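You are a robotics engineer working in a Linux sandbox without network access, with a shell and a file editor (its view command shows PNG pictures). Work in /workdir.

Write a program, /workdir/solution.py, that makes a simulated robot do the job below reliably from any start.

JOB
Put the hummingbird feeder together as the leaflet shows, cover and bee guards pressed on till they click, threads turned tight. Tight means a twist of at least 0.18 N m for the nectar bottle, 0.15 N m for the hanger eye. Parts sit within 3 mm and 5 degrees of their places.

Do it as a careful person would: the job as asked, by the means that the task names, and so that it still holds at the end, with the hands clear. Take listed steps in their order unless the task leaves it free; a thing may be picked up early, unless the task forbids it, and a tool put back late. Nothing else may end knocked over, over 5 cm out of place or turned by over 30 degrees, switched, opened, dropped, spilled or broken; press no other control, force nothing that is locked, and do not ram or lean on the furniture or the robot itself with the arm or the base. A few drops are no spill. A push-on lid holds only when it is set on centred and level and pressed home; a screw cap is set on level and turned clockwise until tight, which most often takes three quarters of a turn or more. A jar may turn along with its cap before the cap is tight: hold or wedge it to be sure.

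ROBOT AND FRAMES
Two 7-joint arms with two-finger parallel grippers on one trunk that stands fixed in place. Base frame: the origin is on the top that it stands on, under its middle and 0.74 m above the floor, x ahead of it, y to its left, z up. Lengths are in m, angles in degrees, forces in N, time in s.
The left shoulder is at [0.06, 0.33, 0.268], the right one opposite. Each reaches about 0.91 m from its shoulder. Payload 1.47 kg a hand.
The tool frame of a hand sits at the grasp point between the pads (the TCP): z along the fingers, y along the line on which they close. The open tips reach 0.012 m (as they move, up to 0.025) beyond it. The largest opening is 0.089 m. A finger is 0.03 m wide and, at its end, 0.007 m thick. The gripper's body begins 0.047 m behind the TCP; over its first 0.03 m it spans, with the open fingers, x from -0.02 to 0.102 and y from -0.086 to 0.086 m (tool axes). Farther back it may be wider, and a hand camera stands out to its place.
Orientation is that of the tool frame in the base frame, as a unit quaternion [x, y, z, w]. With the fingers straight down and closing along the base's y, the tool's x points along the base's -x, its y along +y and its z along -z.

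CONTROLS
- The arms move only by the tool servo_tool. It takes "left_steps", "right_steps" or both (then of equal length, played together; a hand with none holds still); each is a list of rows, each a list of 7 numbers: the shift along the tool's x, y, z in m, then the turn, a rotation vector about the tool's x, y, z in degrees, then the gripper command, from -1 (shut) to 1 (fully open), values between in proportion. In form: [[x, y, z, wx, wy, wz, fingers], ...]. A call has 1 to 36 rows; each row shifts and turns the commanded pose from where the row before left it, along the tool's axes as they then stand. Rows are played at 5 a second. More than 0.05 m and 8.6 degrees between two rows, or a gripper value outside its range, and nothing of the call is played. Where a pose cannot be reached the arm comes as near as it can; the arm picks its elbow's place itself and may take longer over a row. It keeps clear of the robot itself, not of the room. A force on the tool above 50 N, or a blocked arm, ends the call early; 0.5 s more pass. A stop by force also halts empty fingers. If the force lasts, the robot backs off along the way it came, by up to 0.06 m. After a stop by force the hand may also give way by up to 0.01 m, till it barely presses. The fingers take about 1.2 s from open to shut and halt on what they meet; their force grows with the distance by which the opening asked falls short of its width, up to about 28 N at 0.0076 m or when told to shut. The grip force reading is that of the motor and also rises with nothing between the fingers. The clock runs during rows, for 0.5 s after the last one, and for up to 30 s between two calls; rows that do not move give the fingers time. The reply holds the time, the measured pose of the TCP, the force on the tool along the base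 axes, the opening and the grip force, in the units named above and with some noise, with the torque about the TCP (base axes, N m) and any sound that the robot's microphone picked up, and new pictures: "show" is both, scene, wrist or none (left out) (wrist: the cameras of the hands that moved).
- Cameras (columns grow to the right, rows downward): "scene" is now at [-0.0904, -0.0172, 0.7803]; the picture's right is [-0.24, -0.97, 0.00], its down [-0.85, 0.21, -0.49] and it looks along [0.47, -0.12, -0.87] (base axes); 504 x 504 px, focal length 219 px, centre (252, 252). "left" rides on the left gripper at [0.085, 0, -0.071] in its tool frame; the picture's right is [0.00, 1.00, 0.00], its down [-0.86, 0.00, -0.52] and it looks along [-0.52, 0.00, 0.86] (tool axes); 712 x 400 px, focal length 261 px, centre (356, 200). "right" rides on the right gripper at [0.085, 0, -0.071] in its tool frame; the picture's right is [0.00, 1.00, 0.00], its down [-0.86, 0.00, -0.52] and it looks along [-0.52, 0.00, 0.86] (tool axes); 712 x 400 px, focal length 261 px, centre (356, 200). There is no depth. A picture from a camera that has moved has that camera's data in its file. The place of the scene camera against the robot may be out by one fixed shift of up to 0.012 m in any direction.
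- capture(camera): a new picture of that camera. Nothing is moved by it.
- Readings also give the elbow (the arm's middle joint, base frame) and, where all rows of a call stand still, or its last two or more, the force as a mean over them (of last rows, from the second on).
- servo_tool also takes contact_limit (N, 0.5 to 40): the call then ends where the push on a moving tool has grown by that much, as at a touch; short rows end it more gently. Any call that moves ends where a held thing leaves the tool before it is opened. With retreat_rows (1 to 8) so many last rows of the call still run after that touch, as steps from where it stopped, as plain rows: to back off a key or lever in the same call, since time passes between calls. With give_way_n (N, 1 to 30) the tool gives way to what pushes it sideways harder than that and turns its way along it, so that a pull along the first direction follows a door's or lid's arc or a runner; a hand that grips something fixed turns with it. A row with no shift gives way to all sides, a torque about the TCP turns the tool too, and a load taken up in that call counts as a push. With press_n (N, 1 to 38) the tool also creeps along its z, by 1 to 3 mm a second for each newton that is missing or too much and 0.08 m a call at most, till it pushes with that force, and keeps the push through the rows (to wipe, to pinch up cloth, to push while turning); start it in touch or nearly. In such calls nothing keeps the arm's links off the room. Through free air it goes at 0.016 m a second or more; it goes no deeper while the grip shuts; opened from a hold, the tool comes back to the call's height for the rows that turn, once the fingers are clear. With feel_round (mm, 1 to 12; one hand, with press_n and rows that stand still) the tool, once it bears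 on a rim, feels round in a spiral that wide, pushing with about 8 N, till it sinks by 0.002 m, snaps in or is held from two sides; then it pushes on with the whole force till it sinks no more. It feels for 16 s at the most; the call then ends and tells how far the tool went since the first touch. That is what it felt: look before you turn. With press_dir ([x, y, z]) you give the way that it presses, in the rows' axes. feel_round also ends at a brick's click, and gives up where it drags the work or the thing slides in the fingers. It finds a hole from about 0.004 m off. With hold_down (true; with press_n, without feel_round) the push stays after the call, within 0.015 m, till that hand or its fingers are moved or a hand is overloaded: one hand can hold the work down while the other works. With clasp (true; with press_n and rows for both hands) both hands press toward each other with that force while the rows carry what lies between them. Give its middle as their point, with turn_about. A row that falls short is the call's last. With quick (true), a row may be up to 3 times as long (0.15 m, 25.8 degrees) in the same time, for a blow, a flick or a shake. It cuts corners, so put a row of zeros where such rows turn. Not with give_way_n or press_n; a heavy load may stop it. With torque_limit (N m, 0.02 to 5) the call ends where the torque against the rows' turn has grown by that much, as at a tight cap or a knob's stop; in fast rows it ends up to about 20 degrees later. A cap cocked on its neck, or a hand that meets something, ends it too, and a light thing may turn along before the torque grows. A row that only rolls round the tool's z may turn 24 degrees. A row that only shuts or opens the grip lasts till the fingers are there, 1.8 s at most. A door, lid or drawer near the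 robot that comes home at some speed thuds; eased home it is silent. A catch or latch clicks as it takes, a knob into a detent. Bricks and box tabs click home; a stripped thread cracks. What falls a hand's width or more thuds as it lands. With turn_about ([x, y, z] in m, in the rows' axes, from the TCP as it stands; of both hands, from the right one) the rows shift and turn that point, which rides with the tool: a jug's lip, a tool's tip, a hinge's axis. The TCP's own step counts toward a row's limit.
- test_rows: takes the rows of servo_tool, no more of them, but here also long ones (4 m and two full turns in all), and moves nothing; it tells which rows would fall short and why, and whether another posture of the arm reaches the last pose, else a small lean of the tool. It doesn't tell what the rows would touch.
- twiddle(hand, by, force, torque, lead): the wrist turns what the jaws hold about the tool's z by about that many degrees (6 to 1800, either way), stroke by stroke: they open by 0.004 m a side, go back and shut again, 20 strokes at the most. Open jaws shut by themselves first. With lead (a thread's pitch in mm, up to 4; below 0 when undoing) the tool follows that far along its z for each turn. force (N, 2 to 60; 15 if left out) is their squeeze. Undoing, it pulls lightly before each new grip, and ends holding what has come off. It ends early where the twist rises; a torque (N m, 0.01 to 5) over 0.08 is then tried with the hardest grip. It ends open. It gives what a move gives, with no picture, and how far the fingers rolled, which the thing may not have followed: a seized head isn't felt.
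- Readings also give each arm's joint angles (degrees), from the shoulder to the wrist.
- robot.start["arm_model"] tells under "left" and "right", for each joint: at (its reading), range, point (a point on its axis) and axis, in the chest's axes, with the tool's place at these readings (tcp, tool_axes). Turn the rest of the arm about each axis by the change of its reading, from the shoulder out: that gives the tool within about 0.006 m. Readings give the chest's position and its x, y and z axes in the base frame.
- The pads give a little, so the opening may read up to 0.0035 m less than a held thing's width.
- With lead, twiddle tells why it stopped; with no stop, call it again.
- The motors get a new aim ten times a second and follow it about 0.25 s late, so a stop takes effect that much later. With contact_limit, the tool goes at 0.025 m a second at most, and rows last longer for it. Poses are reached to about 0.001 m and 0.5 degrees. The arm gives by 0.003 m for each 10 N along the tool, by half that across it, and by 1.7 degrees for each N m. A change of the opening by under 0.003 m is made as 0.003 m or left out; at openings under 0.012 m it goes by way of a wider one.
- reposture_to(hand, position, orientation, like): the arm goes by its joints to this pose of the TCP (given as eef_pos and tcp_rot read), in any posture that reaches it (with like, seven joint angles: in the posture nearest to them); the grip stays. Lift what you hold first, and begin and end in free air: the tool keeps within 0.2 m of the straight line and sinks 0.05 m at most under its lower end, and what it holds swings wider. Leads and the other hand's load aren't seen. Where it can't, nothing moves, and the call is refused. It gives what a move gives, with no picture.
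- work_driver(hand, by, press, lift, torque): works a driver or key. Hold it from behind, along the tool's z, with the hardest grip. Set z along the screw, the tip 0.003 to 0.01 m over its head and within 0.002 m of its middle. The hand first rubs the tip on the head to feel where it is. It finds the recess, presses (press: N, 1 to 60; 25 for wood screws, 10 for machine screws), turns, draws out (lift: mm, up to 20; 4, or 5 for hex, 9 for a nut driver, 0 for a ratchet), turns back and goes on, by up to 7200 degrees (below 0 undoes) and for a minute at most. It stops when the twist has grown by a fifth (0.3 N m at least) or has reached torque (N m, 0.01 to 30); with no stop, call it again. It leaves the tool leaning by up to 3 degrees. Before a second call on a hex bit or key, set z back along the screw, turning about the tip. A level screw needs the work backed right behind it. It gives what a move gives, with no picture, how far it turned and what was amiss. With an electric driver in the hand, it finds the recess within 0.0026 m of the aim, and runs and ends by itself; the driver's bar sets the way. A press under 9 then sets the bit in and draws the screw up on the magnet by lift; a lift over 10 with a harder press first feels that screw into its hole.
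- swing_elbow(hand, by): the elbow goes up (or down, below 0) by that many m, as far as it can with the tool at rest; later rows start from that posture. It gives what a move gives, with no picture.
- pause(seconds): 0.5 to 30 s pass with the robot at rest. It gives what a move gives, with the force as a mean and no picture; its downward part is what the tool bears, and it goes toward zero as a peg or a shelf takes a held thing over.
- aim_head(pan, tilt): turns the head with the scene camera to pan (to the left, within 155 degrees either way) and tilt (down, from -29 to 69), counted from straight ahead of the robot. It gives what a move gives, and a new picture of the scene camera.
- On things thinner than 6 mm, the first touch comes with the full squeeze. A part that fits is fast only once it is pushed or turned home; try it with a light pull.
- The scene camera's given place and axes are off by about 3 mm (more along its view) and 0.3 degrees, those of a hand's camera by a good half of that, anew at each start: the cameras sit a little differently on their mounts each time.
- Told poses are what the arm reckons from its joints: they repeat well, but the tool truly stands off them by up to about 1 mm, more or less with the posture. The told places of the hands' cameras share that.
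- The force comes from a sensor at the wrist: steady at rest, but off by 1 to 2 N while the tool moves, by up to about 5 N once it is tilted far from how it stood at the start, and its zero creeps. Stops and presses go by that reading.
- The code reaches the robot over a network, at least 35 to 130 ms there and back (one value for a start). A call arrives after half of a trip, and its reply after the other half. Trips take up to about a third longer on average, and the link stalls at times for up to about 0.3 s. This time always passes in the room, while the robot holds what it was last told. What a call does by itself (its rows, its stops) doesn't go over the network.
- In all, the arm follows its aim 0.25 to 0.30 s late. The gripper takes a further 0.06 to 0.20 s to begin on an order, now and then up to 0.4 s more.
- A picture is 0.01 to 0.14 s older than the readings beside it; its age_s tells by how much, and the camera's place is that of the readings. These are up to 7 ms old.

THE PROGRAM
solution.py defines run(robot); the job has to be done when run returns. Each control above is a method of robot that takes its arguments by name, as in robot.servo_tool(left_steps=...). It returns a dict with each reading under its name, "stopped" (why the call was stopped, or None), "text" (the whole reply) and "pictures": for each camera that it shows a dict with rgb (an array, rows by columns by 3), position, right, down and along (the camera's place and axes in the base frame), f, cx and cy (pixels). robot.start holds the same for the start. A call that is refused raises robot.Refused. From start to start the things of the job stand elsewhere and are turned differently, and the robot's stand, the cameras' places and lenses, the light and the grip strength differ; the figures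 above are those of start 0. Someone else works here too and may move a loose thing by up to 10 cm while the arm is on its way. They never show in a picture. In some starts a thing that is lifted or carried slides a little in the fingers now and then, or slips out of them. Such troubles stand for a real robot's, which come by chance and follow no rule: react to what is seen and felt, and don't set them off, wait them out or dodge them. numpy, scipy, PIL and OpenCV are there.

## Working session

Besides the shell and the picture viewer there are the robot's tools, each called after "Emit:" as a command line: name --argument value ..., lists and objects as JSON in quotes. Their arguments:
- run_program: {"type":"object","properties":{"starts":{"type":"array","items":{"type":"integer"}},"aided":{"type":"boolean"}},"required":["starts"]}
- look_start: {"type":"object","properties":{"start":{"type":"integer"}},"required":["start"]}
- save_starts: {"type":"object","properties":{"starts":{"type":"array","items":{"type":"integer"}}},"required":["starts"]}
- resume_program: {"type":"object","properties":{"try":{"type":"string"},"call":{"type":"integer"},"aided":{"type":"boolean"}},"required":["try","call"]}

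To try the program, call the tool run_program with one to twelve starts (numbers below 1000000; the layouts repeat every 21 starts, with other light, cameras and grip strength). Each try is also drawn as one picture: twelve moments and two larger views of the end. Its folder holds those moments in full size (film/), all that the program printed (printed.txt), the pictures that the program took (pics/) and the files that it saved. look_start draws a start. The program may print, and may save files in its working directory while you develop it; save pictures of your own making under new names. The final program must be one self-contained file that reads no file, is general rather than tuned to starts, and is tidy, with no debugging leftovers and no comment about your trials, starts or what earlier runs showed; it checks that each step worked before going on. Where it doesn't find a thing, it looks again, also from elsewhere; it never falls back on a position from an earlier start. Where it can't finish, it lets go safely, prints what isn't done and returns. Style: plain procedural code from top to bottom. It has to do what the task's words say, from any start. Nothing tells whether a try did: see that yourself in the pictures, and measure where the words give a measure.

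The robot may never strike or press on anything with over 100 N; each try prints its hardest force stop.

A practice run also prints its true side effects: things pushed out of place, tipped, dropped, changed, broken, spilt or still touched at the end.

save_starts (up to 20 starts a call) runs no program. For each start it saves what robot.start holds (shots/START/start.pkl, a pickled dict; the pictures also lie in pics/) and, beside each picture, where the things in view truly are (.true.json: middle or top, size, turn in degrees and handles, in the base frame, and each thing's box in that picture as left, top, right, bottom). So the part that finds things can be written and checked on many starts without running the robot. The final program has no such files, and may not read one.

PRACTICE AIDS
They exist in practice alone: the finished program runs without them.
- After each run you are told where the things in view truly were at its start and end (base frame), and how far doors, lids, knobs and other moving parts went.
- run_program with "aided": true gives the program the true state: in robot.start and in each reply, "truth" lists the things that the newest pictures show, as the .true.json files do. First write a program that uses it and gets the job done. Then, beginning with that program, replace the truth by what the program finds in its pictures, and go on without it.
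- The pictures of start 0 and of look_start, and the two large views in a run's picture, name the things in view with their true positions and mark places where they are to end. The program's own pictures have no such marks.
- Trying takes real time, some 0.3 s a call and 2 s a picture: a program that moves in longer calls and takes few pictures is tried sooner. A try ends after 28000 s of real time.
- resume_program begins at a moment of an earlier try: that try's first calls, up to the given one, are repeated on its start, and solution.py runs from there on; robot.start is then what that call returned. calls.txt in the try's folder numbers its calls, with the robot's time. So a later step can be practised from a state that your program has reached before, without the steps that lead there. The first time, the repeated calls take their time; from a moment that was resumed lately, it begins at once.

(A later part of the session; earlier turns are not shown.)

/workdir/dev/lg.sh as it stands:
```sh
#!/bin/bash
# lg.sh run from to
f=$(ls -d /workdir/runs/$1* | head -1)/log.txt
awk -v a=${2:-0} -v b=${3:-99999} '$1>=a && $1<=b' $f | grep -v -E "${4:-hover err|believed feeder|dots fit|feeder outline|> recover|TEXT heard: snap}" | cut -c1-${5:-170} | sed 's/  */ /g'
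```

```bash
cd /workdir
grep -E 'pick_up bottle|gripped bottle|load bottle|examine bottle' runs/019_start95/log.txt | cut -c1-150| sed 's/  */ /g'; dev/lg.sh 019_start93 667 700 | head; for r in 89 90 93 95; do grep -E 'stroke|tighten' runs/019_start$r/log.txt | awk '{ if ($4=="stroke") printf "s(%s %s) ", $(NF-2), $(NF-1); else printf "[%s %s] ", $5,$6 } END {print ""}'; done; grep -h -E 'touch at|pressed to|home at' runs/019_*/log.txt | awk '{printf "%s%s ", substr($4,1,1), $6}'; echo; grep -h -A1 -E ' load ' runs/019_*/log.txt | grep true-bel | sed 's/.*axes) //' | tr -d '[]' | tr ',' ' ' | awk '($1^2+$2^2+$3^2>9 || $5>1)' | tr '\n' ';'
```

```text
 440.6 c306 p47 > pick_up bottle [0.88,0.01] right lean 45 cost 3.56 [-12.1,57.,34.5,75.,13.9,22.9,-63.]
 446.3 c310 p48 examine bottle (([887.1,16.3] 0.905 0.986) ([887.1,16.2] 0.91 0.986))
 452.4 c313 p48 gripped bottle w 60.8 tcp [860.9,-95.3,40.7] F 25.9
 454.8 c315 p48 > pick_up bottle [0.89,0.02] right lean 45 cost 3.37 [-13.9,57.7,37.6,77.,5.9,19.6,-55.5]
 458.5 c319 p49 examine bottle (([903.5,16.5] 0.925 0.99) ([903.5,16.5] 0.93 0.99))
 464.6 c322 p49 gripped bottle w 59.5 tcp [865.4,-91.7,41.1] F 25.6
 466.8 c324 p49 > pick_up bottle [0.9,0.02] right lean 57 cost 2.87 [-23.7,67.4,50.7,75.,15.6,20.1,-81.]
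 472.0 c329 p50 examine bottle (([916.3,16.8] 0.935 0.99) ([916.3,16.8] 0.935 0.99))
 474.0 c332 p51 examine bottle (([916.5,17.] 0.91 0.991) ([916.5,17.] 0.904 0.991))
 480.1 c335 p51 gripped bottle w 59.2 tcp [866.1,-84.5,37.7] F 27.0
 482.4 c337 p51 > pick_up bottle [0.92,0.02] right lean 45 cost 2.48 [-11.,60.1,36.,71.4,5.3,21.6,-54.]
 487.8 c341 p52 examine bottle (([919.1,16.8] 0.885 0.989) ([919.1,16.8] 0.885 0.989))
 494.2 c344 p52 gripped bottle w 58.0 tcp [867.6,-86.1,39.1] F 27.0
 496.6 c346 p52 > pick_up bottle [0.92,0.02] right lean 45 cost 2.57 [-11.1,60.6,36.5,70.9,3.6,21.4,-52.5]
 500.1 c350 p53 examine bottle (([912.9,21.1] 0.869 0.991) ([912.9,21.1] 0.869 0.99))
 502.1 c353 p54 examine bottle (([913.2,21.5] 0.86 0.987) ([913.2,21.5] 0.86 0.987))
 508.4 c356 p54 gripped bottle w 58.4 tcp [858.6,-79.4,39.5] F 25.5
 510.9 c358 p54 > pick_up bottle [0.91,0.02] right lean 45 cost 2.19 [-9.6,57.6,34.,75.3,7.7,17.9,-52.5]
 515.0 c362 p55 examine bottle (([911.,23.2] 0.874 0.99) ([911.,23.2] 0.874 0.99))
 521.1 c365 p55 gripped bottle w 58.0 tcp [854.1,-76.6,39.8] F 26.9
 523.7 c367 p55 > pick_up bottle [0.91,0.02] right lean 57 cost 1.64 [-23.8,71.8,54.1,69.5,6.6,26.2,-78.]
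 528.4 c372 p56 examine bottle (([913.8,22.9] 0.893 0.989) ([913.8,22.9] 0.898 0.989))
 534.7 c375 p56 gripped bottle w 50.8 tcp [856.,-74.9,37.9] F 26.9
 541.9 c381 p57 load bottle [-0.67,0.,1.19] [-0.,1.72,0.] 0.752
 550.1 c386 p57 > pick_up bottle [0.3,-0.1] right lean 0 cost 0.61 [45.,-31.,-0.,145.6,-0.,65.4,21.]
 554.2 c390 p58 examine bottle (([300.,-100.2] 0.902 0.976) ([300.,-100.2] 0.895 0.977))
 561.5 c393 p58 gripped bottle w 51.6 tcp [299.7,-100.5,124.] F 27.2
 567.5 c398 p59 load bottle [0.78,0.22,-1.56] [-0.,0.62,0.] 0.738
 667.7 c452 p63 > put_on moat left
 667.7 c452 p63 > follow left 1 [24.7,-18.,-0.3,129.6,0.1,68.6,105.]
 667.7 c453 p63 STOP reposture_to stopped (left hand): the held thing left the tool; the commanded pose is now the measured one
 667.7 c453 p63 WIDTH reposture_to 52.8 21.3
 668.9 c453 p63 SETBACK the moat slipped out of the fingers
 668.9 c453 p63 > mount moat ========= 
 668.9 c453 p63 > search moat
 670.1 c454 p64 > pick_up moat [0.7,0.23] left lean 0 cost 0.0229 [10.5,40.8,0.,78.7,-0.,60.5,64.5]
 672.2 c455 p64 > follow left 1 [10.5,40.8,0.,78.7,-0.,60.5,64.5]
 674.1 c458 p65 examine moat (([691.9,225.2] 0.856 0.985) ([691.8,225.2] 0.85 0.985))
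s(43.9 0.04) s(39.9 0.05) s(35.2 0.05) s(30.4 -0.01) [25 0.02] [25 0.23] [25 0.28] s(179.8 0.02) s(178.5 0.02) s(175.8 0.02) s(173.8 0.02) s(173.2 0.02) s(172.6 0.08) s(172.7 -0.08) [25 0.09] [25 0.15] [25 0.23] 
s(43.5 0.02) s(40.3 0.05) s(37.3 0.02) s(34.5 0) [25 0.06] [25 0.21] [25 0.23] [25 0.25] [25 0.32] 
s(43.9 0.03) s(40.9 0.03) s(36.9 0.04) s(34.0 0.01) [25 0.03] [25 0.26] [25 0.28] s(179.9 0.03) s(177.5 0.03) s(174.4 0.03) s(175.1 0.03) s(173.6 0.02) s(172.5 0.04) s(170.5 0) [25 -0.07] [25 0.21] [25 0.29] 
s(43.7 0.04) s(40.9 0.02) s(38.1 0.03) s(34.2 -0.04) [25 0.07] [25 0.21] [25 0.26] [25 0.29] s(179.8 0.03) s(178.1 0.04) s(176.1 0.05) s(174.6 0.04) s(173.5 0.03) s(172.6 0.05) s(173.1 -0.01) [25 0.09] [25 0.23] 
h10.6 h8.52 h9.61 h9.02 h24.1 h37.4 h8.61 h23.6 h37.4 t53.3 p46.7 h37.2 t53.1 p43.8 h37.3 t53.3 p42.6 h37.1 h37.6 h47.1 h47.0 h46.8 t53.1 p47.0 h47.2 h8.92 h23.7 h37.4 t53.7 p45.3 h37.3 h37.6 h37.3 t52.9 p41.2 h37.6 h47.1 h46.9 h47.0 h46.8 h46.7 h45.7 h172.8 h180.7 h9.52 h23.6 h37.6 h37.3 h37.5 h37.3 h37.7 h46.6 h46.8 h46.9 h46.8 h46.9 t55.8 p52.8 h45.7 h172.5 h9.12 h23.5 h37.5 t53.6 p42.9 h37.8 h9.14 h23.1 h37.3 h37.6 h37.4 h37.4 t52.9 p41.8 h37.5 h47.0 h45.0 h46.7 h46.9 h9.32 h23.7 h37.3 t52.7 p42.1 h37.4 h37.4 h37.4 h37.3 h46.8 h46.9 h46.8 h46.8 h46.8 h45.8 h172.4 h180.5 h9.57 h8.8 h23.5 h37.5 h37.5 h37.3 h37.3 h37.3 h47.1 h46.9 h46.8 t53.3 p46.6 h46.7 h46.5 h45.9 h172.6 t187.4 p180.7 h180.6 
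-6.71 -0.26 -0.05 tilt 0;-5. -0.28 -5.02 tilt 0;0.8 0.21 -7.9 tilt 0;-0.86 -0.28 -1.14 tilt 4;-4.63 0.01 -4.71 tilt 0;-0.28 -1.11 -8.5 tilt 0;-5.62 0.28 -5.15 tilt 0;-1.1 -0.72 -7.8 tilt 0;-1.46 0.24 -0.33 tilt 2;-4.11 -0.09 -6.38 tilt 0;0.12 -0.04 -8. tilt 0;1.51 0.15 0.62 tilt 98;-0.94 1.45 -0.68 tilt 8;
```

```bash
cd /workdir; wc -l src/*; ls dev; ls
```

```text
   86 src/00_head.py
  130 src/10_arm.py
   59 src/20_parts.py
  120 src/30_view.py
   79 src/35_room.py
  153 src/40_find.py
  251 src/45_measure.py
  205 src/50_space.py
  241 src/55_grips.py
  238 src/60_move.py
  344 src/70_work.py
    4 src/build.sh
 1910 total
__pycache__
base0.py
body.py
data.py
e1.py
e10.py
e2.py
e3.py
e3lib.py
e4.py
e4lib.py
e5.py
e6.py
e7.py
e8.py
e9.py
ed.py
fing.py
harness.py
kin.py
kin_test.py
lg.sh
load.py
meas.py
mont.py
ortho.py
prof.py
snap.py
t.py
t_feas.py
t_feas2.py
t_find.py
t_ik.py
t_mask.py
t_meas.py
t_old.py
t_paper.py
t_room.py
t_show.py
t_why.py
x1.py
__pycache__
dev
pics
runs
shots
solution.py
src
start0
tmp
```

```bash
cd /workdir; cat src/00_head* src/10_arm* src/20_parts* src/30_view*
```

```text
"""Assembles the hummingbird feeder: ring, cover, flowers, bee guards, bottle, ant moat, hanger eye.

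Lengths are in metres and angles in radians unless a name or a comment says otherwise. A pose is a 4 x 4 matrix
in the base frame. A part's own frame sits in the middle of its underside, with z up its axis.
"""
from itertools import product
from types import SimpleNamespace

import cv2
import numpy as np
from scipy import ndimage
from scipy.optimize import least_squares
from scipy.spatial.transform import Rotation

HANDS = ('left', 'right')
OTHER = {'left': 'right', 'right': 'left'}
MM = 0.001
DEG = np.pi / 180
UP = np.array([0., 0, 1])
FIFTH = 72 * DEG

S = SimpleNamespace()


class Setback(Exception):
    """An attempt went wrong and has to be begun again."""


# ---------------------------------------------------------------- poses

def turn_about_axis(axis, angle):
    """Rotation matrices about a coordinate axis (0, 1, 2) for an angle or an array of angles."""
    angle = np.asarray(angle, float)
    i, j = (axis + 1) % 3, (axis + 2) % 3
    R = np.zeros(angle.shape + (3, 3))
    R[..., axis, axis] = 1
    R[..., i, i] = R[..., j, j] = np.cos(angle)
    R[..., j, i] = np.sin(angle)
    R[..., i, j] = -R[..., j, i]
    return R


def pose(position, axes=np.eye(3)):
    T = np.eye(4)
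    T[:3, :3], T[:3, 3] = axes, position
    return T


def upright(position, yaw=0.0):
    return pose(position, turn_about_axis(2, yaw))


def shifted(T, by):
    return pose(T[:3, 3] + by, T[:3, :3])


def carried(T, points):
    """Points given in the frame T, in the frame that T is given in."""
    return np.asarray(points) @ T[:3, :3].T + T[:3, 3]


def heading(yaw):
    return np.stack([np.cos(yaw), np.sin(yaw), np.zeros_like(yaw)], -1)


def yaw_of(vector):
    return np.arctan2(vector[1], vector[0])


def wrapped(angle, period=2 * np.pi):
    return (angle + period / 2) % period - period / 2


def flat_distance(a, b):
    return np.linalg.norm((np.asarray(a) - b)[..., :2], axis=-1)


def tool_axes(yaw, lean=0.0):
    """Fingers down with the camera side toward yaw; a positive lean raises the camera side."""
    return turn_about_axis(2, yaw) @ turn_about_axis(1, -lean) @ np.diag([1., -1, -1])


def circle(radius, z=0.0, n=24):
    return radius * heading(np.arange(n) * 2 * np.pi / n) + z * UP


# ---------------------------------------------------------------- the arms

SHOULDER = {'left': np.array([0.06, 0.33, 0.268]), 'right': np.array([0.06, -0.33, 0.268])}
JOINT_SIGN = {'left': np.array([-1, 1, -1, 1, -1, 1, -1.]), 'right': np.ones(7)}
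JOINT_MIN = np.radians([-175, -116, -175, -3, -175, -95, -175])
JOINT_MAX = np.radians([175, 118, 175, 181, 175, 178, 175])
JOINT_AXIS = [2, 1, 2, 1, 2, 1, 2]
JOINT_STEP = np.array([[0, 0, 0], [0, 0, 0], [0, 0, 0], [0.0525, 0, 0.293], [-0.0775, 0, 0.3425], [0, 0, 0],
                       [-0.076, 0, 0.097]])
FLANGE_TO_TCP = 0.1498
TOOL_FLIP = np.diag([-1., -1, 1])
WIDE_OPEN = 0.0888


def link_frames(hand, q):
    """Origins (n, 8, 3) and axes (n, 8, 3, 3) of the seven links and the tool, for postures q (n, 7)."""
    q = np.atleast_2d(q) * JOINT_SIGN[hand]
    P, R = np.zeros((len(q), 8, 3)), np.zeros((len(q), 8, 3, 3))
    p, r = SHOULDER[hand], np.eye(3)
    for j in range(7):
        p = p + r @ JOINT_STEP[j]
        r = r @ turn_about_axis(JOINT_AXIS[j], q[:, j])
        P[:, j], R[:, j] = p, r
    P[:, 7], R[:, 7] = p + r[:, :, 2] * FLANGE_TO_TCP, r @ TOOL_FLIP
    return P, R


def tool_at(hand, q):
    P, R = link_frames(hand, q)
    return pose(P[0, 7], R[0, 7])


def postures_for(hand, T):
    """The postures that put the tool at T, sampled along the last joint."""
    q7 = np.radians(np.arange(-174, 174.1, 1.5))
    R6 = T[:3, :3] @ TOOL_FLIP @ turn_about_axis(2, -q7)
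    wrist = T[:3, 3] - T[:3, 2] * FLANGE_TO_TCP - R6 @ JOINT_STEP[6] - SHOULDER[hand]
    upper, fore = JOINT_STEP[3], JOINT_STEP[4]
    a, b = np.linalg.norm(upper), np.linalg.norm(fore)
    cosine = ((wrist ** 2).sum(axis=1) - a * a - b * b) / (2 * a * b)
    ok = np.abs(cosine) < 1
    q7, R6, wrist = q7[ok], R6[ok], wrist[ok]
    q4 = np.arccos(cosine[ok]) + np.arctan2(upper[0], upper[2]) - np.arctan2(fore[0], fore[2])
    R4 = turn_about_axis(1, q4)
    w5 = np.einsum('nji,j->ni', R4, upper) + fore
    w6 = np.einsum('nji,nj->ni', R6, wrist)
    sine = -w6[:, 1] / w5[:, 0]
    ok = np.abs(sine) < 1
    found = []
    for q5 in (np.arcsin(sine[ok]), np.pi - np.arcsin(sine[ok])):
        q6 = np.arctan2(w5[ok, 0] * np.cos(q5), w5[ok, 2]) - np.arctan2(w6[ok, 0], w6[ok, 2])
        R3 = R6[ok] @ (R4[ok] @ turn_about_axis(2, q5) @ turn_about_axis(1, q6)).transpose(0, 2, 1)
        for s in (1, -1):
            q2 = s * np.arccos(np.clip(R3[:, 2, 2], -1, 1))
            q1 = np.arctan2(s * R3[:, 1, 2], s * R3[:, 0, 2])
            q3 = np.arctan2(s * R3[:, 2, 1], -s * R3[:, 2, 0])
            found.append(np.column_stack([q1, q2, q3, q4[ok], q5, q6, q7[ok]]))
    q = (np.vstack(found) * JOINT_SIGN[hand] - JOINT_MIN) % (2 * np.pi) + JOINT_MIN
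    return q[(q < JOINT_MAX).all(axis=1)]


def tip_reach(opening):
    """How far the fingertips stand beyond the TCP."""
    return np.sqrt(0.055 ** 2 - (opening - 0.0178) ** 2 / 4) - 0.030


def chain(*knots):
    """Spheres (x, y, z, radius) strung along a line through such knots, which are given in mm."""
    knots = np.array(knots, float)
    parts = [knots[:1]]
    for a, b in zip(knots, knots[1:]):
        n = int(np.ceil(np.linalg.norm(b[:3] - a[:3]) / min(a[3], b[3])))
        parts.append(np.linspace(a, b, n + 1)[1:])
    return np.vstack(parts) * MM


LINK_SPHERES = [
    chain((0, 0, -75, 52), (0, -25, 0, 54), (0, 30, 0, 54)),
    chain((0, 78, -5, 48), (0, 72, 100, 48), (0, 0, 110, 52), (0, 0, 190, 50)),
    chain((5, 5, 235, 50), (52, 25, 293, 50), (52, -30, 293, 50)),
    chain((0, -65, 0, 46), (-70, -60, 60, 44), (-77, -15, 95, 50), (-77, 0, 170, 46)),
    chain((0, 0, -130, 46), (0, 0, -100, 46), (0, -45, -60, 40), (0, -45, 0, 42)),
    chain((0, 15, 0, 46), (-76, 0, -5, 46), (-76, 0, 70, 42)),
]
HAND_SPHERES = np.vstack([chain((0, 0, -135, 40), (0, -22, -104, 38), (0, 22, -104, 38)),
                          chain((0, -40, -68, 23), (0, 40, -68, 23)),
                          chain((40, 0, -110, 14), (68, 0, -90, 14)), chain((83, 0, -76, 26))])
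FIXED_SPHERES = np.vstack(
    [chain((0, 0, 15, 48), (0, 0, 70, 42), (-5, 0, 125, 22), (-150, 0, 740, 20)), chain((-130, 0, 820, 70)),
     chain((30, 0, 90, 28), (-65, 0, 80, 32))]
    + [chain((60, y, -12, 66), (60, y, 50, 52), (60, y, 140, 52), (60, y, 268, 66)) for y in (330, -330)]
    + [chain((-15, y, 30, 28)) for y in (330, -330)])


def finger_spheres(opening):
    """Spheres round both fingers and their links, in the tool's frame."""
    tip, half = tip_reach(opening) / MM, opening / 2 / MM
    one = [(x, half + 3.5, tip - back, 5) for x in (-11, 0, 11) for back in (4, 13)]
    one += [(x, half + 5, tip - 25, 8) for x in (-8, 8)]
    one += [(0, half + 10, tip - 42, 17), (0, 0.75 * half + 30, tip - 68, 22)]
    return np.vstack([one, np.array(one) * [1, -1, 1, 1]]) * MM


def arm_spheres(hand, q, tool_spheres):
    """Centres (n, m, 3), radii (m) and link numbers (m) of an arm's spheres and of those that ride on its tool."""
    P, R = link_frames(hand, q)
    mirror = [1, JOINT_SIGN[hand][0], 1, 1]
    groups = [(j, spheres * mirror) for j, spheres in enumerate(LINK_SPHERES)] + [(7, tool_spheres)]
    centres = [P[:, j, None] + spheres[:, :3] @ R[:, j].transpose(0, 2, 1) for j, spheres in groups]
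    return (np.concatenate(centres, axis=1), np.concatenate([spheres[:, 3] for _, spheres in groups]),
            np.concatenate([np.full(len(spheres), j) for j, spheres in groups]))


def standing_spheres(hand, q):
    centres, radii, _ = arm_spheres(hand, q, np.vstack([HAND_SPHERES, finger_spheres(WIDE_OPEN)]))
    return np.column_stack([centres[0], radii])


def joints(hand):
    return np.radians(S.reading[hand + '_joint angles'])


def tool(hand):
    return pose(S.reading[hand + '_eef_pos'], Rotation.from_quat(S.reading[hand + '_tcp_rot']).as_matrix())


def opening(hand):
    return S.reading[hand + '_gripper_width']


# ---------------------------------------------------------------- the parts

def solid(*profile):
    """Points round a convex solid of revolution, from (radius, height) pairs in mm."""
    return np.vstack([circle(r, z, 48) for r, z in profile]) * MM


EYE_LOOP = np.vstack([circle(14.5, 0, 24), circle(13, 2, 24), circle(13, -2, 24)])[:, [0, 2, 1]] * MM + 39.5 * MM * UP
RING_HOLE = [solid((61, 6))]
STUD = solid((4, 135), (4, 151))
SOLIDS = {
    'basin': [solid((67, 0), (67, 8.5)), solid((60, 8.5), (60, 32.5), (58.5, 34))],
    'ring': [solid((90.5, 0), (90.5, 8))],
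    'cover': [solid((65, 0), (65, 13), (63, 15)), solid((24.6, 15), (24.6, 36))],
    'flower': [solid((14.5, 5), (14.5, 8))],
    'guard': [solid((8, 0), (8, 11), (5.5, 14))],
    'bottle': [solid((18.5, 0), (18.5, 27)), solid((18.5, 27), (26, 43), (26, 83), (26, 127), (19, 135))],
    'moat': [solid((27, 0), (27, 14))],
    'eye': [solid((11, 0), (11, 29.5)), EYE_LOOP],
}
COLOUR = {'basin': 'red', 'ring': 'green', 'cover': 'red', 'flower': 'white', 'guard': 'yellow', 'bottle': 'red',
          'moat': 'green', 'eye': 'yellow'}
RADIUS = {kind: np.linalg.norm(np.vstack(s)[:, :2], axis=1).max() for kind, s in SOLIDS.items()}
HEIGHT = {kind: np.vstack(s)[:, 2].max() for kind, s in SOLIDS.items()}
LYING_HEIGHT = {'bottle': 26 * MM, 'eye': 11 * MM, 'guard': 8 * MM}
PORT_CIRCLE = 46 * MM
LEAFLET = np.array([0.21, 0.0965, 0.265])
LEAFLET_RIDGE = 0.056


def lying(kind, middle, direction):
    """The pose of a part on its side, with its axis toward the direction and its x axis level."""
    along = heading(direction)
    position = np.r_[middle[:2], LYING_HEIGHT[kind]] - along * HEIGHT[kind] / 2
    return pose(position, np.column_stack([np.cross(UP, along), UP, along]))


def stands(T):
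    return T[2, 2] > 0.7


def middle_of(kind, T):
    return carried(T, HEIGHT[kind] / 2 * UP)


def leaflet_faces(T):
    """The faces of the leaflet's wedge as rows (nx, ny, nz, d), with n . p + d below zero inside."""
    length, depth, height = LEAFLET
    faces = [(1, 0, 0, -length), (-1, 0, 0, -length), (0, 0, 1, -height), (0, 1, 0, -depth), (0, -1, 0, -depth),
             (0, -height, depth + LEAFLET_RIDGE, -height * depth), (0, height, depth - LEAFLET_RIDGE, -height * depth)]
    faces = np.array(faces) / np.linalg.norm(np.array(faces)[:, :3], axis=1)[:, None]
    return faces @ np.linalg.inv(T)


def inside_table(points):
    """How far points lie inside the table's nearest edge."""
    return (S.table[:, 2] - np.asarray(points)[..., :2] @ S.table[:, :2].T).min(axis=-1)


# ---------------------------------------------------------------- pictures

CAMERA_MOUNT = pose([0.085, 0, -0.071], np.array([[0, 1, 0], [-0.85627, 0, -0.51653], [-0.51653, 0, 0.85627]]).T)
MASK_STEP = 4


def project(view, points):
    d = (np.asarray(points) - view.pose[:3, 3]) @ view.pose[:3, :3]
    return view.centre + view.f * d[..., :2] / np.maximum(d[..., 2:], 1e-3)


def rays(view, pixels):
    """Unit vectors through pixels (column, row)."""
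    d = (pixels - view.centre) / view.f @ view.pose[:3, :2].T + view.pose[:3, 2]
    return d / np.linalg.norm(d, axis=-1, keepdims=True)


def on_level(view, pixels, z):
    """Where the rays through pixels come down to the height z."""
    d = rays(view, np.asarray(pixels, float))
    return view.pose[:3, 3] + d * (z - view.pose[2, 3]) / np.minimum(d[..., 2:], -1e-3)


def sample(image, pixels, outside=None):
    """An image's values at a two-dimensional array of pixels; beyond its border, outside or else the border's."""
    pixels = np.clip(pixels, -9, 9999).astype(np.float32)
    border = cv2.BORDER_REPLICATE if outside is None else cv2.BORDER_CONSTANT
    return cv2.remap(image.astype(np.float32, copy=False), pixels, None, cv2.INTER_LINEAR, borderMode=border,
                     borderValue=float(outside or 0))


def level_grid(middle, half, step):
    """A square of points round a middle, at its height; x grows with the row and y with the column."""
    ticks = np.arange(-half, half + step / 2, step)
    x, y = np.meshgrid(ticks, ticks, indexing='ij')
    return np.stack([x, y, 0 * x], -1) + middle


def hits_spheres(origin, directions, spheres):
    to = (spheres[:, :3] - origin).astype(np.float32)
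    cone = np.sqrt(np.maximum((to ** 2).sum(axis=1) - spheres[:, 3] ** 2, 0)).astype(np.float32)
    return (directions.astype(np.float32) @ to.T > cone).any(axis=-1)


def hits_faces(origins, directions, faces, margin=0.0):
    """Which rays pass through the convex body with these faces before they reach the table."""
    height = origins @ faces[:, :3].T + faces[:, 3] - margin
    rate = directions @ faces[:, :3].T
    at = -height / np.where(rate == 0, 1e-9, rate)
    enter = np.where(rate < 0, at, 0).max(axis=-1)
    leave = np.where(rate >= 0, at, 9).min(axis=-1)
    return enter < np.minimum(leave, origins[..., 2] / np.maximum(-directions[..., 2], 1e-3))


def silhouette(view, solids, T, shape=None, corner=(0, 0)):
    """The pixels that convex solids at the pose T cover, in the picture or in a window of it."""
    mask = np.zeros(shape or view.rgb.shape[:2], np.uint8)
    for points in solids:
        points = carried(T, points)
        points = points[(points - view.pose[:3, 3]) @ view.pose[:3, 2] > 0.015]
        if len(points) > 2:
            pixels = np.clip(project(view, points) - corner, -9999, 9999)
            cv2.fillConvexPoly(mask, cv2.convexHull(np.round(pixels * 8).astype(np.int32)), 1, shift=3)
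    return mask.astype(bool)


def read_view(camera, picture):
    """A picture with its camera's pose, what the robot hides in it, and its colours relative to the table's."""
    view = SimpleNamespace(camera=camera, f=picture['f'], centre=np.array([picture['cx'], picture['cy']]) - 0.5,
                           rgb=np.asarray(picture['rgb'], np.float32))
    spheres = [FIXED_SPHERES] + [standing_spheres(hand, joints(hand)) for hand in HANDS if hand != camera]
    if camera in HANDS:
        view.tool = tool(camera)
        view.pose = view.tool @ S.mount[camera]
        centres, radii, _ = arm_spheres(camera, joints(camera), finger_spheres(opening(camera)))
        spheres.append(np.column_stack([centres[0], radii]))
    else:
        view.pose = pose(picture['position'], np.array([picture['right'], picture['down'], picture['along']]).T)
    origin, spheres = view.pose[:3, 3], np.vstack(spheres)
    spheres[:, 3] += np.minimum(0.02 * np.linalg.norm(spheres[:, :3] - origin, axis=1), 0.012)
    spheres = spheres[np.linalg.norm(spheres[:, :3] - origin, axis=1) > spheres[:, 3] + 0.02]
    rows, columns = view.rgb.shape[:2]
    pixels = np.stack(np.meshgrid(np.arange(0, columns, MASK_STEP), np.arange(0, rows, MASK_STEP)), -1) + 1.5
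    directions = rays(view, pixels)
    hidden = hits_spheres(origin, directions, spheres)
    if S.leaflet is not None:
        hidden |= hits_faces(origin, directions, leaflet_faces(S.leaflet), 0.012)
    coarse = cv2.resize(view.rgb, hidden.shape[::-1], interpolation=cv2.INTER_AREA)
    greyish = (coarse.min(axis=2) > 40) & (coarse.max(axis=2) < 1.45 * coarse.min(axis=2))
    tabletop = ~hidden & (inside_table(on_level(view, pixels, 0.01)) > 0.003)
    greys = coarse[greyish & tabletop]
    if len(greys) > 30:
        S.table_colour[camera] = np.median(greys / greys.mean(axis=1)[:, None], axis=0) * np.median(greys)
    view.rgb = view.rgb / S.table_colour[camera].astype(np.float32)
    view.brightest = 255 / S.table_colour[camera][2]
    view.hidden, view.tabletop = (mask.repeat(MASK_STEP, 0).repeat(MASK_STEP, 1) for mask in (hidden, tabletop))
    return view


def strength(view, colour):
    """A mix of the colour channels that is high on things of this colour and low on the table."""
    weights = {'red': (1, -1, 0), 'green': (-1, 1.5, -0.5), 'yellow': (0, 1, -1), 'white': (0, 0, 1)}[colour]
    return view.rgb @ np.array(weights, np.float32)


def colour_mask(view, colour):
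    red, green, blue = np.moveaxis(cv2.GaussianBlur(view.rgb, (0, 0), 0.6) + 0.08, 2, 0)
    if colour == 'red':
        return (red > 1.25 * green) & (green < 1.25 * blue + 0.1 * (red - green))
    if colour == 'green':
        return (green > 1.07 * red) & (green > 1.05 * blue)
    if colour == 'yellow':
        return (green > 1.3 * blue) & (red > 0.98 * green) & (red < 2 * green)
    plain = (view.tabletop & (np.abs(red - green) + np.abs(green - blue) < 0.1 * green)).astype(np.float32)
    size = (int(view.f * 0.07 / view.pose[2, 3]) | 1,) * 2
    ground = cv2.blur(blue * plain, size) / (cv2.blur(plain, size) + 1e-4)
    least = np.clip((ground + 0.08 + view.brightest) / 2, 1.08 * ground, 1.17 * ground)
    return (blue > least) & (blue > 0.8) & (red < 1.2 * blue) & (ground > 0)
```

```bash
cd /workdir; cat src/35_room* src/40_find* 
```

```text
# ---------------------------------------------------------------- the table and the leaflet

MAP_HALF, MAP_STEP = 1.5, 0.01


def table_votes(view, points):
    """1 where points of the table's plane show its colour, -1 where they show a warmer one, 0 where unseen."""
    rgb = cv2.GaussianBlur(view.rgb, (0, 0), 1.2) + 0.02
    votes = np.clip(2.5 - 33 * np.log(rgb[..., 0] / rgb[..., 2]), -1, 1)
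    votes[view.hidden] = 0
    return sample(votes, project(view, points), 0)


def find_table(views):
    """The table's edges as rows (nx, ny, d): the rectangle round the robot that holds most of the table's colour."""
    grid = level_grid(np.zeros(3), MAP_HALF, MAP_STEP)
    votes = np.clip(sum(table_votes(view, grid) for view in views) / 2, -1, 1) - 0.05
    middle, best = len(grid) // 2, (-np.inf, None)
    for yaw in np.arange(0, 90, 0.75) * DEG:
        turned = sample(votes, (grid @ turn_about_axis(2, yaw).T)[..., 1::-1] / MAP_STEP + middle, -1)
        low, high = [middle - 10] * 2, [middle + 10] * 2
        for axis in (0, 1) * 3:
            strip = np.take(turned, range(low[1 - axis], high[1 - axis]), axis=1 - axis).sum(axis=1 - axis)
            total = np.r_[0, np.cumsum(strip)]
            low[axis], high[axis] = total[:middle].argmin(), middle + total[middle:].argmax()
        score = turned[low[0]:high[0], low[1]:high[1]].sum()
        if score > best[0]:
            reach = np.r_[np.array(high) - middle - 0.5, middle - np.array(low) + 0.5] * MAP_STEP
            best = score, np.column_stack([heading(yaw + np.arange(4) * 90 * DEG)[:, :2], reach])
    return best[1]


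def paper_votes(view, points):
    """1 where printed paper hides points of the table, -1 where the plain table shows, 0 where neither does."""
    rgb = cv2.GaussianBlur(view.rgb, (0, 0), 0.8) + 0.02
    light, warmth, window = rgb.mean(axis=2), np.log(rgb[..., 0] / rgb[..., 2]), np.ones((5, 5))
    even = cv2.dilate(light, window) < 1.12 * cv2.erode(light, window)
    paper = (light > 1.25) & (warmth > 0.03) & (warmth < 0.2)
    paper = cv2.morphologyEx(paper.astype(np.uint8), cv2.MORPH_CLOSE, np.ones((9, 9))) > 0
    votes = np.where(paper, 1., -1. * (even & (np.abs(warmth) < 0.05) & ((light < 1.25) | (warmth < 0.02))))
    votes[view.hidden] = 0
    return sample(votes, project(view, points), 0)


def find_leaflet(views):
    """The pose of the wedge that covers most of the paper and least of the plain table in the pictures."""
    grid = level_grid(np.zeros(3), MAP_HALF, 1.5 * MAP_STEP)
    votes = np.array([paper_votes(view, grid) for view in views]) * (inside_table(grid) > 0.02)
    seen = votes != 0
    origins = np.repeat([view.pose[:3, 3] for view in views], seen.sum(axis=(1, 2)), axis=0)
    directions = np.vstack([grid[where] for where in seen]) - origins
    directions /= np.linalg.norm(directions, axis=1)[:, None]
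    gains = votes[seen]

    def gain(x, step=1):
        T = upright([x[0], x[1], 0], x[2])
        covered = hits_faces(origins[::step], directions[::step], leaflet_faces(T))
        in_front = (origins[::step] - T[:3, 3]) @ T[:3, :3] @ [0, -LEAFLET[2], LEAFLET[1] + LEAFLET_RIDGE] > 0
        return np.where(in_front, gains[::step], np.minimum(gains[::step], 0.3))[covered].sum()

    papered = ndimage.uniform_filter(np.maximum(votes, 0).sum(axis=0), 13)[::3, ::3]
    places = grid[::3, ::3][papered > 0.3 * papered.max()]
    places = places[::1 + len(places) // 80]
    starts = sorted((np.r_[p[:2], yaw] for p in places for yaw in np.arange(0, 360, 20) * DEG),
                    key=lambda x: -gain(x, 23))
    fits = []
    for x in starts[:8]:
        for size, step in ((4, 7), (2, 7), (1, 3), (0.4, 1)):
            moves = np.vstack([np.zeros(3), np.eye(3), -np.eye(3)]) * [0.01, 0.01, 2 * DEG] * size
            for _ in range(12):
                move = max(moves, key=lambda m: gain(x + m, step))
                x = x + move
                if not move.any():
                    break
        fits.append(x)
    x = max(fits, key=gain)
    return upright([x[0], x[1], 0], x[2])


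# ---------------------------------------------------------------- noticing the parts on the table

def loose_count(kind):
    """How many parts of this kind should be lying about."""
    used = sum(k == kind for k, _ in S.mounted) + (S.held is not None and S.held.kind == kind)
    return (5 if kind in ('flower', 'guard') else 1) - used


def solids_of(kind, colour=None):
    """A part's solids; the basin's include what has been put on it, or the pieces of one colour."""
    more = S.mounted if kind == 'basin' else []
    return SOLIDS[kind] + [carried(T, s) for k, T in more if colour in (None, COLOUR[k]) for s in SOLIDS[k]]


def coloured_area(view, kind, T, shape=None, corner=(0, 0)):
    area = silhouette(view, solids_of(kind, COLOUR[kind]), T, shape, corner)
    return area & ~silhouette(view, RING_HOLE, T, shape, corner) if kind == 'ring' else area


def grown(mask, pixels):
    return cv2.dilate(mask.astype(np.uint8), np.ones((2 * int(pixels) + 1,) * 2)) > 0


def cut_out(mask, corner, shape):
    """A window of a mask that may reach over its border."""
    shift = np.array([[1., 0, -corner[0]], [0, 1, -corner[1]]])
    return cv2.warpAffine(mask.astype(np.uint8), shift, shape[::-1], flags=cv2.INTER_NEAREST) > 0


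def mean_pixel(mask):
    return np.argwhere(mask).mean(axis=0)[::-1]


def slide_onto(view, kind, T, blob, seen, corner, rounds):
    """Slides a part over the table onto a blob; gives their overlap, the share of the part in sight, and its pose."""
    height, aim = middle_of(kind, T)[2], mean_pixel(blob) + corner
    for left in range(rounds, -1, -1):
        area = coloured_area(view, kind, T, blob.shape, corner)
        shown = area & seen
        if not blob.sum() / 4 < shown.sum() < 8 * blob.sum():
            return 0, 0, T
        if left:
            T = shifted(T, on_level(view, aim, height) - on_level(view, mean_pixel(shown) + corner, height))
    return (shown & blob).sum() / (shown | blob).sum(), shown.sum() / area.sum(), T


def has_socket(view, T):
    """Whether a red disc is dark or grey in the middle, as the cover is and the basin is not."""
    middle = sample(view.rgb[..., 0], project(view, carried(T, level_grid(0.028 * UP, 0.011, 0.002))))
    round_it = sample(view.rgb[..., 0], project(view, carried(T, circle(0.045, 0.015)[None])))
    return np.percentile(middle, 20) < 0.7 * np.median(round_it)


def explain(view, kinds, blob, seen, corner):
    """The part that looks most like a blob, or None."""
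    fits, pixel = [], mean_pixel(blob) + corner
    for kind in kinds:
        T = upright(on_level(view, pixel, HEIGHT[kind] / 2) * [1, 1, 0])
        fit = slide_onto(view, kind, T, blob, seen, corner, 4)
        if kind in ('basin', 'cover') and 'cover' in kinds and has_socket(view, fit[2]) != (kind == 'cover'):
            continue
        fits.append((fit, kind))
        if kind in ('bottle', 'eye'):
            middle, direction = on_level(view, pixel, LYING_HEIGHT[kind]), 0
            for turns in (np.arange(0, 360, 30), np.array([-10, 0, 10, 170, 180, 190]), np.arange(-6, 7, 3)):
                tries = [slide_onto(view, kind, lying(kind, middle, direction + turn * DEG), blob, seen, corner, 2)
                         for turn in turns]
                fit = max(tries, key=lambda tried: tried[0])
                middle, direction = middle_of(kind, fit[2]), yaw_of(fit[2][:3, 2])
            fits.append((fit, kind))
    if fits:
        (overlap, share, T), kind = max(fits, key=lambda fit: fit[0][0])
        distance = np.linalg.norm(T[:3, 3] - view.pose[:3, 3])
        steep = view.pose[2, 3] > (0.42 if kind == 'flower' else 0.25) * distance
        if overlap > (0.3 if kind == 'ring' else 0.45) and share > 0.5 and steep and inside_table(T[:3, 3]) > 0:
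            sharpness = view.f / distance
            return SimpleNamespace(kind=kind, pose=T, trust=overlap ** 2 * share ** 3 * sharpness, misses=0)


def parts_in(view, kinds, mask, seen):
    """The parts of these kinds that the blobs of a mask can be taken for."""
    kinds = [kind for kind in kinds if loose_count(kind) > 0]
    size = 2 * int(0.7 + (0.016 if 'ring' in kinds else 0.003) * view.f / (view.pose[2, 3] + 0.1)) + 1
    joined = cv2.morphologyEx(mask.astype(np.uint8), cv2.MORPH_CLOSE, np.ones((size, size)))
    count, labels, boxes, middles = cv2.connectedComponentsWithStats(joined)
    found = []
    for label in range(1, count * bool(kinds)):
        x, y, width, height, area = boxes[label]
        distance = np.linalg.norm(on_level(view, middles[label], 0) - view.pose[:3, 3])
        if area < max(3, (0.5 * min(RADIUS[kind] for kind in kinds) * view.f / distance) ** 2):
            continue
        margin = max(width, height) + 3
        corner, shape = np.array([x, y]) - margin, (height + 2 * margin, width + 2 * margin)
        blob, in_sight = cut_out(labels == label, corner, shape), cut_out(seen, corner, shape)
        if 'ring' not in kinds:
            blob = ndimage.binary_fill_holes(blob)
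        if (blob & in_sight).any():
            found.append(explain(view, kinds, blob & in_sight, in_sight, corner))
    return [thing for thing in found if thing]


def in_plain_sight(view, points):
    """Which points of the table a camera looks down on steeply enough, and from near enough."""
    to = points - view.pose[:3, 3]
    distance = np.linalg.norm(to, axis=-1)
    inside = (np.abs(project(view, points) / view.centre - 1) < 0.93).all(axis=-1)
    return inside & (-to[..., 2] > 0.55 * distance) & (distance < view.f / 215)


def notice(view):
    """Brings the list of things up to date with a picture, and notes in it what it shows."""
    seen, view.sightings = ~view.hidden, []
    if S.held is not None:
        seen &= ~grown(silhouette(view, SOLIDS[S.held.kind], tool(S.held.hand) @ S.held.pose), view.f / 40)
    view.clear = seen.copy()
    view.cells = in_plain_sight(view, S.cells) & (sample(seen, project(view, S.cells)[None], 0)[0] > 0.9)
    S.seen |= view.cells
    for kinds in (('basin', 'cover', 'bottle'), ('ring',), ('moat',), ('guard', 'eye'), ('flower',)):
        colour = COLOUR[kinds[0]]
        mask = colour_mask(view, colour) & seen
        mask &= grown(view.tabletop, 0.2 * view.f if colour == 'red' else 0)
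        for thing in [thing for thing in S.things if thing.kind in kinds]:
            area = coloured_area(view, thing.kind, thing.pose)
            whole = np.abs(project(view, thing.pose[:3, 3]) / view.centre - 1).max() < 0.9 and seen[area].all()
            if whole and area.sum() > 25 and not (mask & area).sum() > 0.04 * area.sum():
                forget(thing)
        for new in parts_in(view, kinds, mask, seen):
            view.sightings.append(new)
            enter(new)
        for thing in S.things:
            if thing.kind in kinds and thing.kind != 'ring':
                seen &= ~grown(silhouette(view, solids_of(thing.kind), thing.pose), 1 + view.f / 150)


def forget(thing):
    S.things = [other for other in S.things if other is not thing]


def enter(new):
    """Adds a sighting to the list, unless the thing has been seen better and has not moved since."""
    def apart(old):
        return flat_distance(middle_of(old.kind, old.pose), middle_of(new.kind, new.pose))

    def overlaps(old):
        small, large = sorted([RADIUS[old.kind], RADIUS[new.kind]])
        return COLOUR[old.kind] == COLOUR[new.kind] and apart(old) < max(0.025, large + small / 2)

    same = [old for old in S.things if overlaps(old)]
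    if all(new.trust > old.trust or (new.kind == old.kind and apart(old) > 0.01 + 3 / new.trust) for old in same):
        new.misses = max([old.misses for old in same], default=0)
        S.things = [old for old in S.things if not overlaps(old)] + [new]
```

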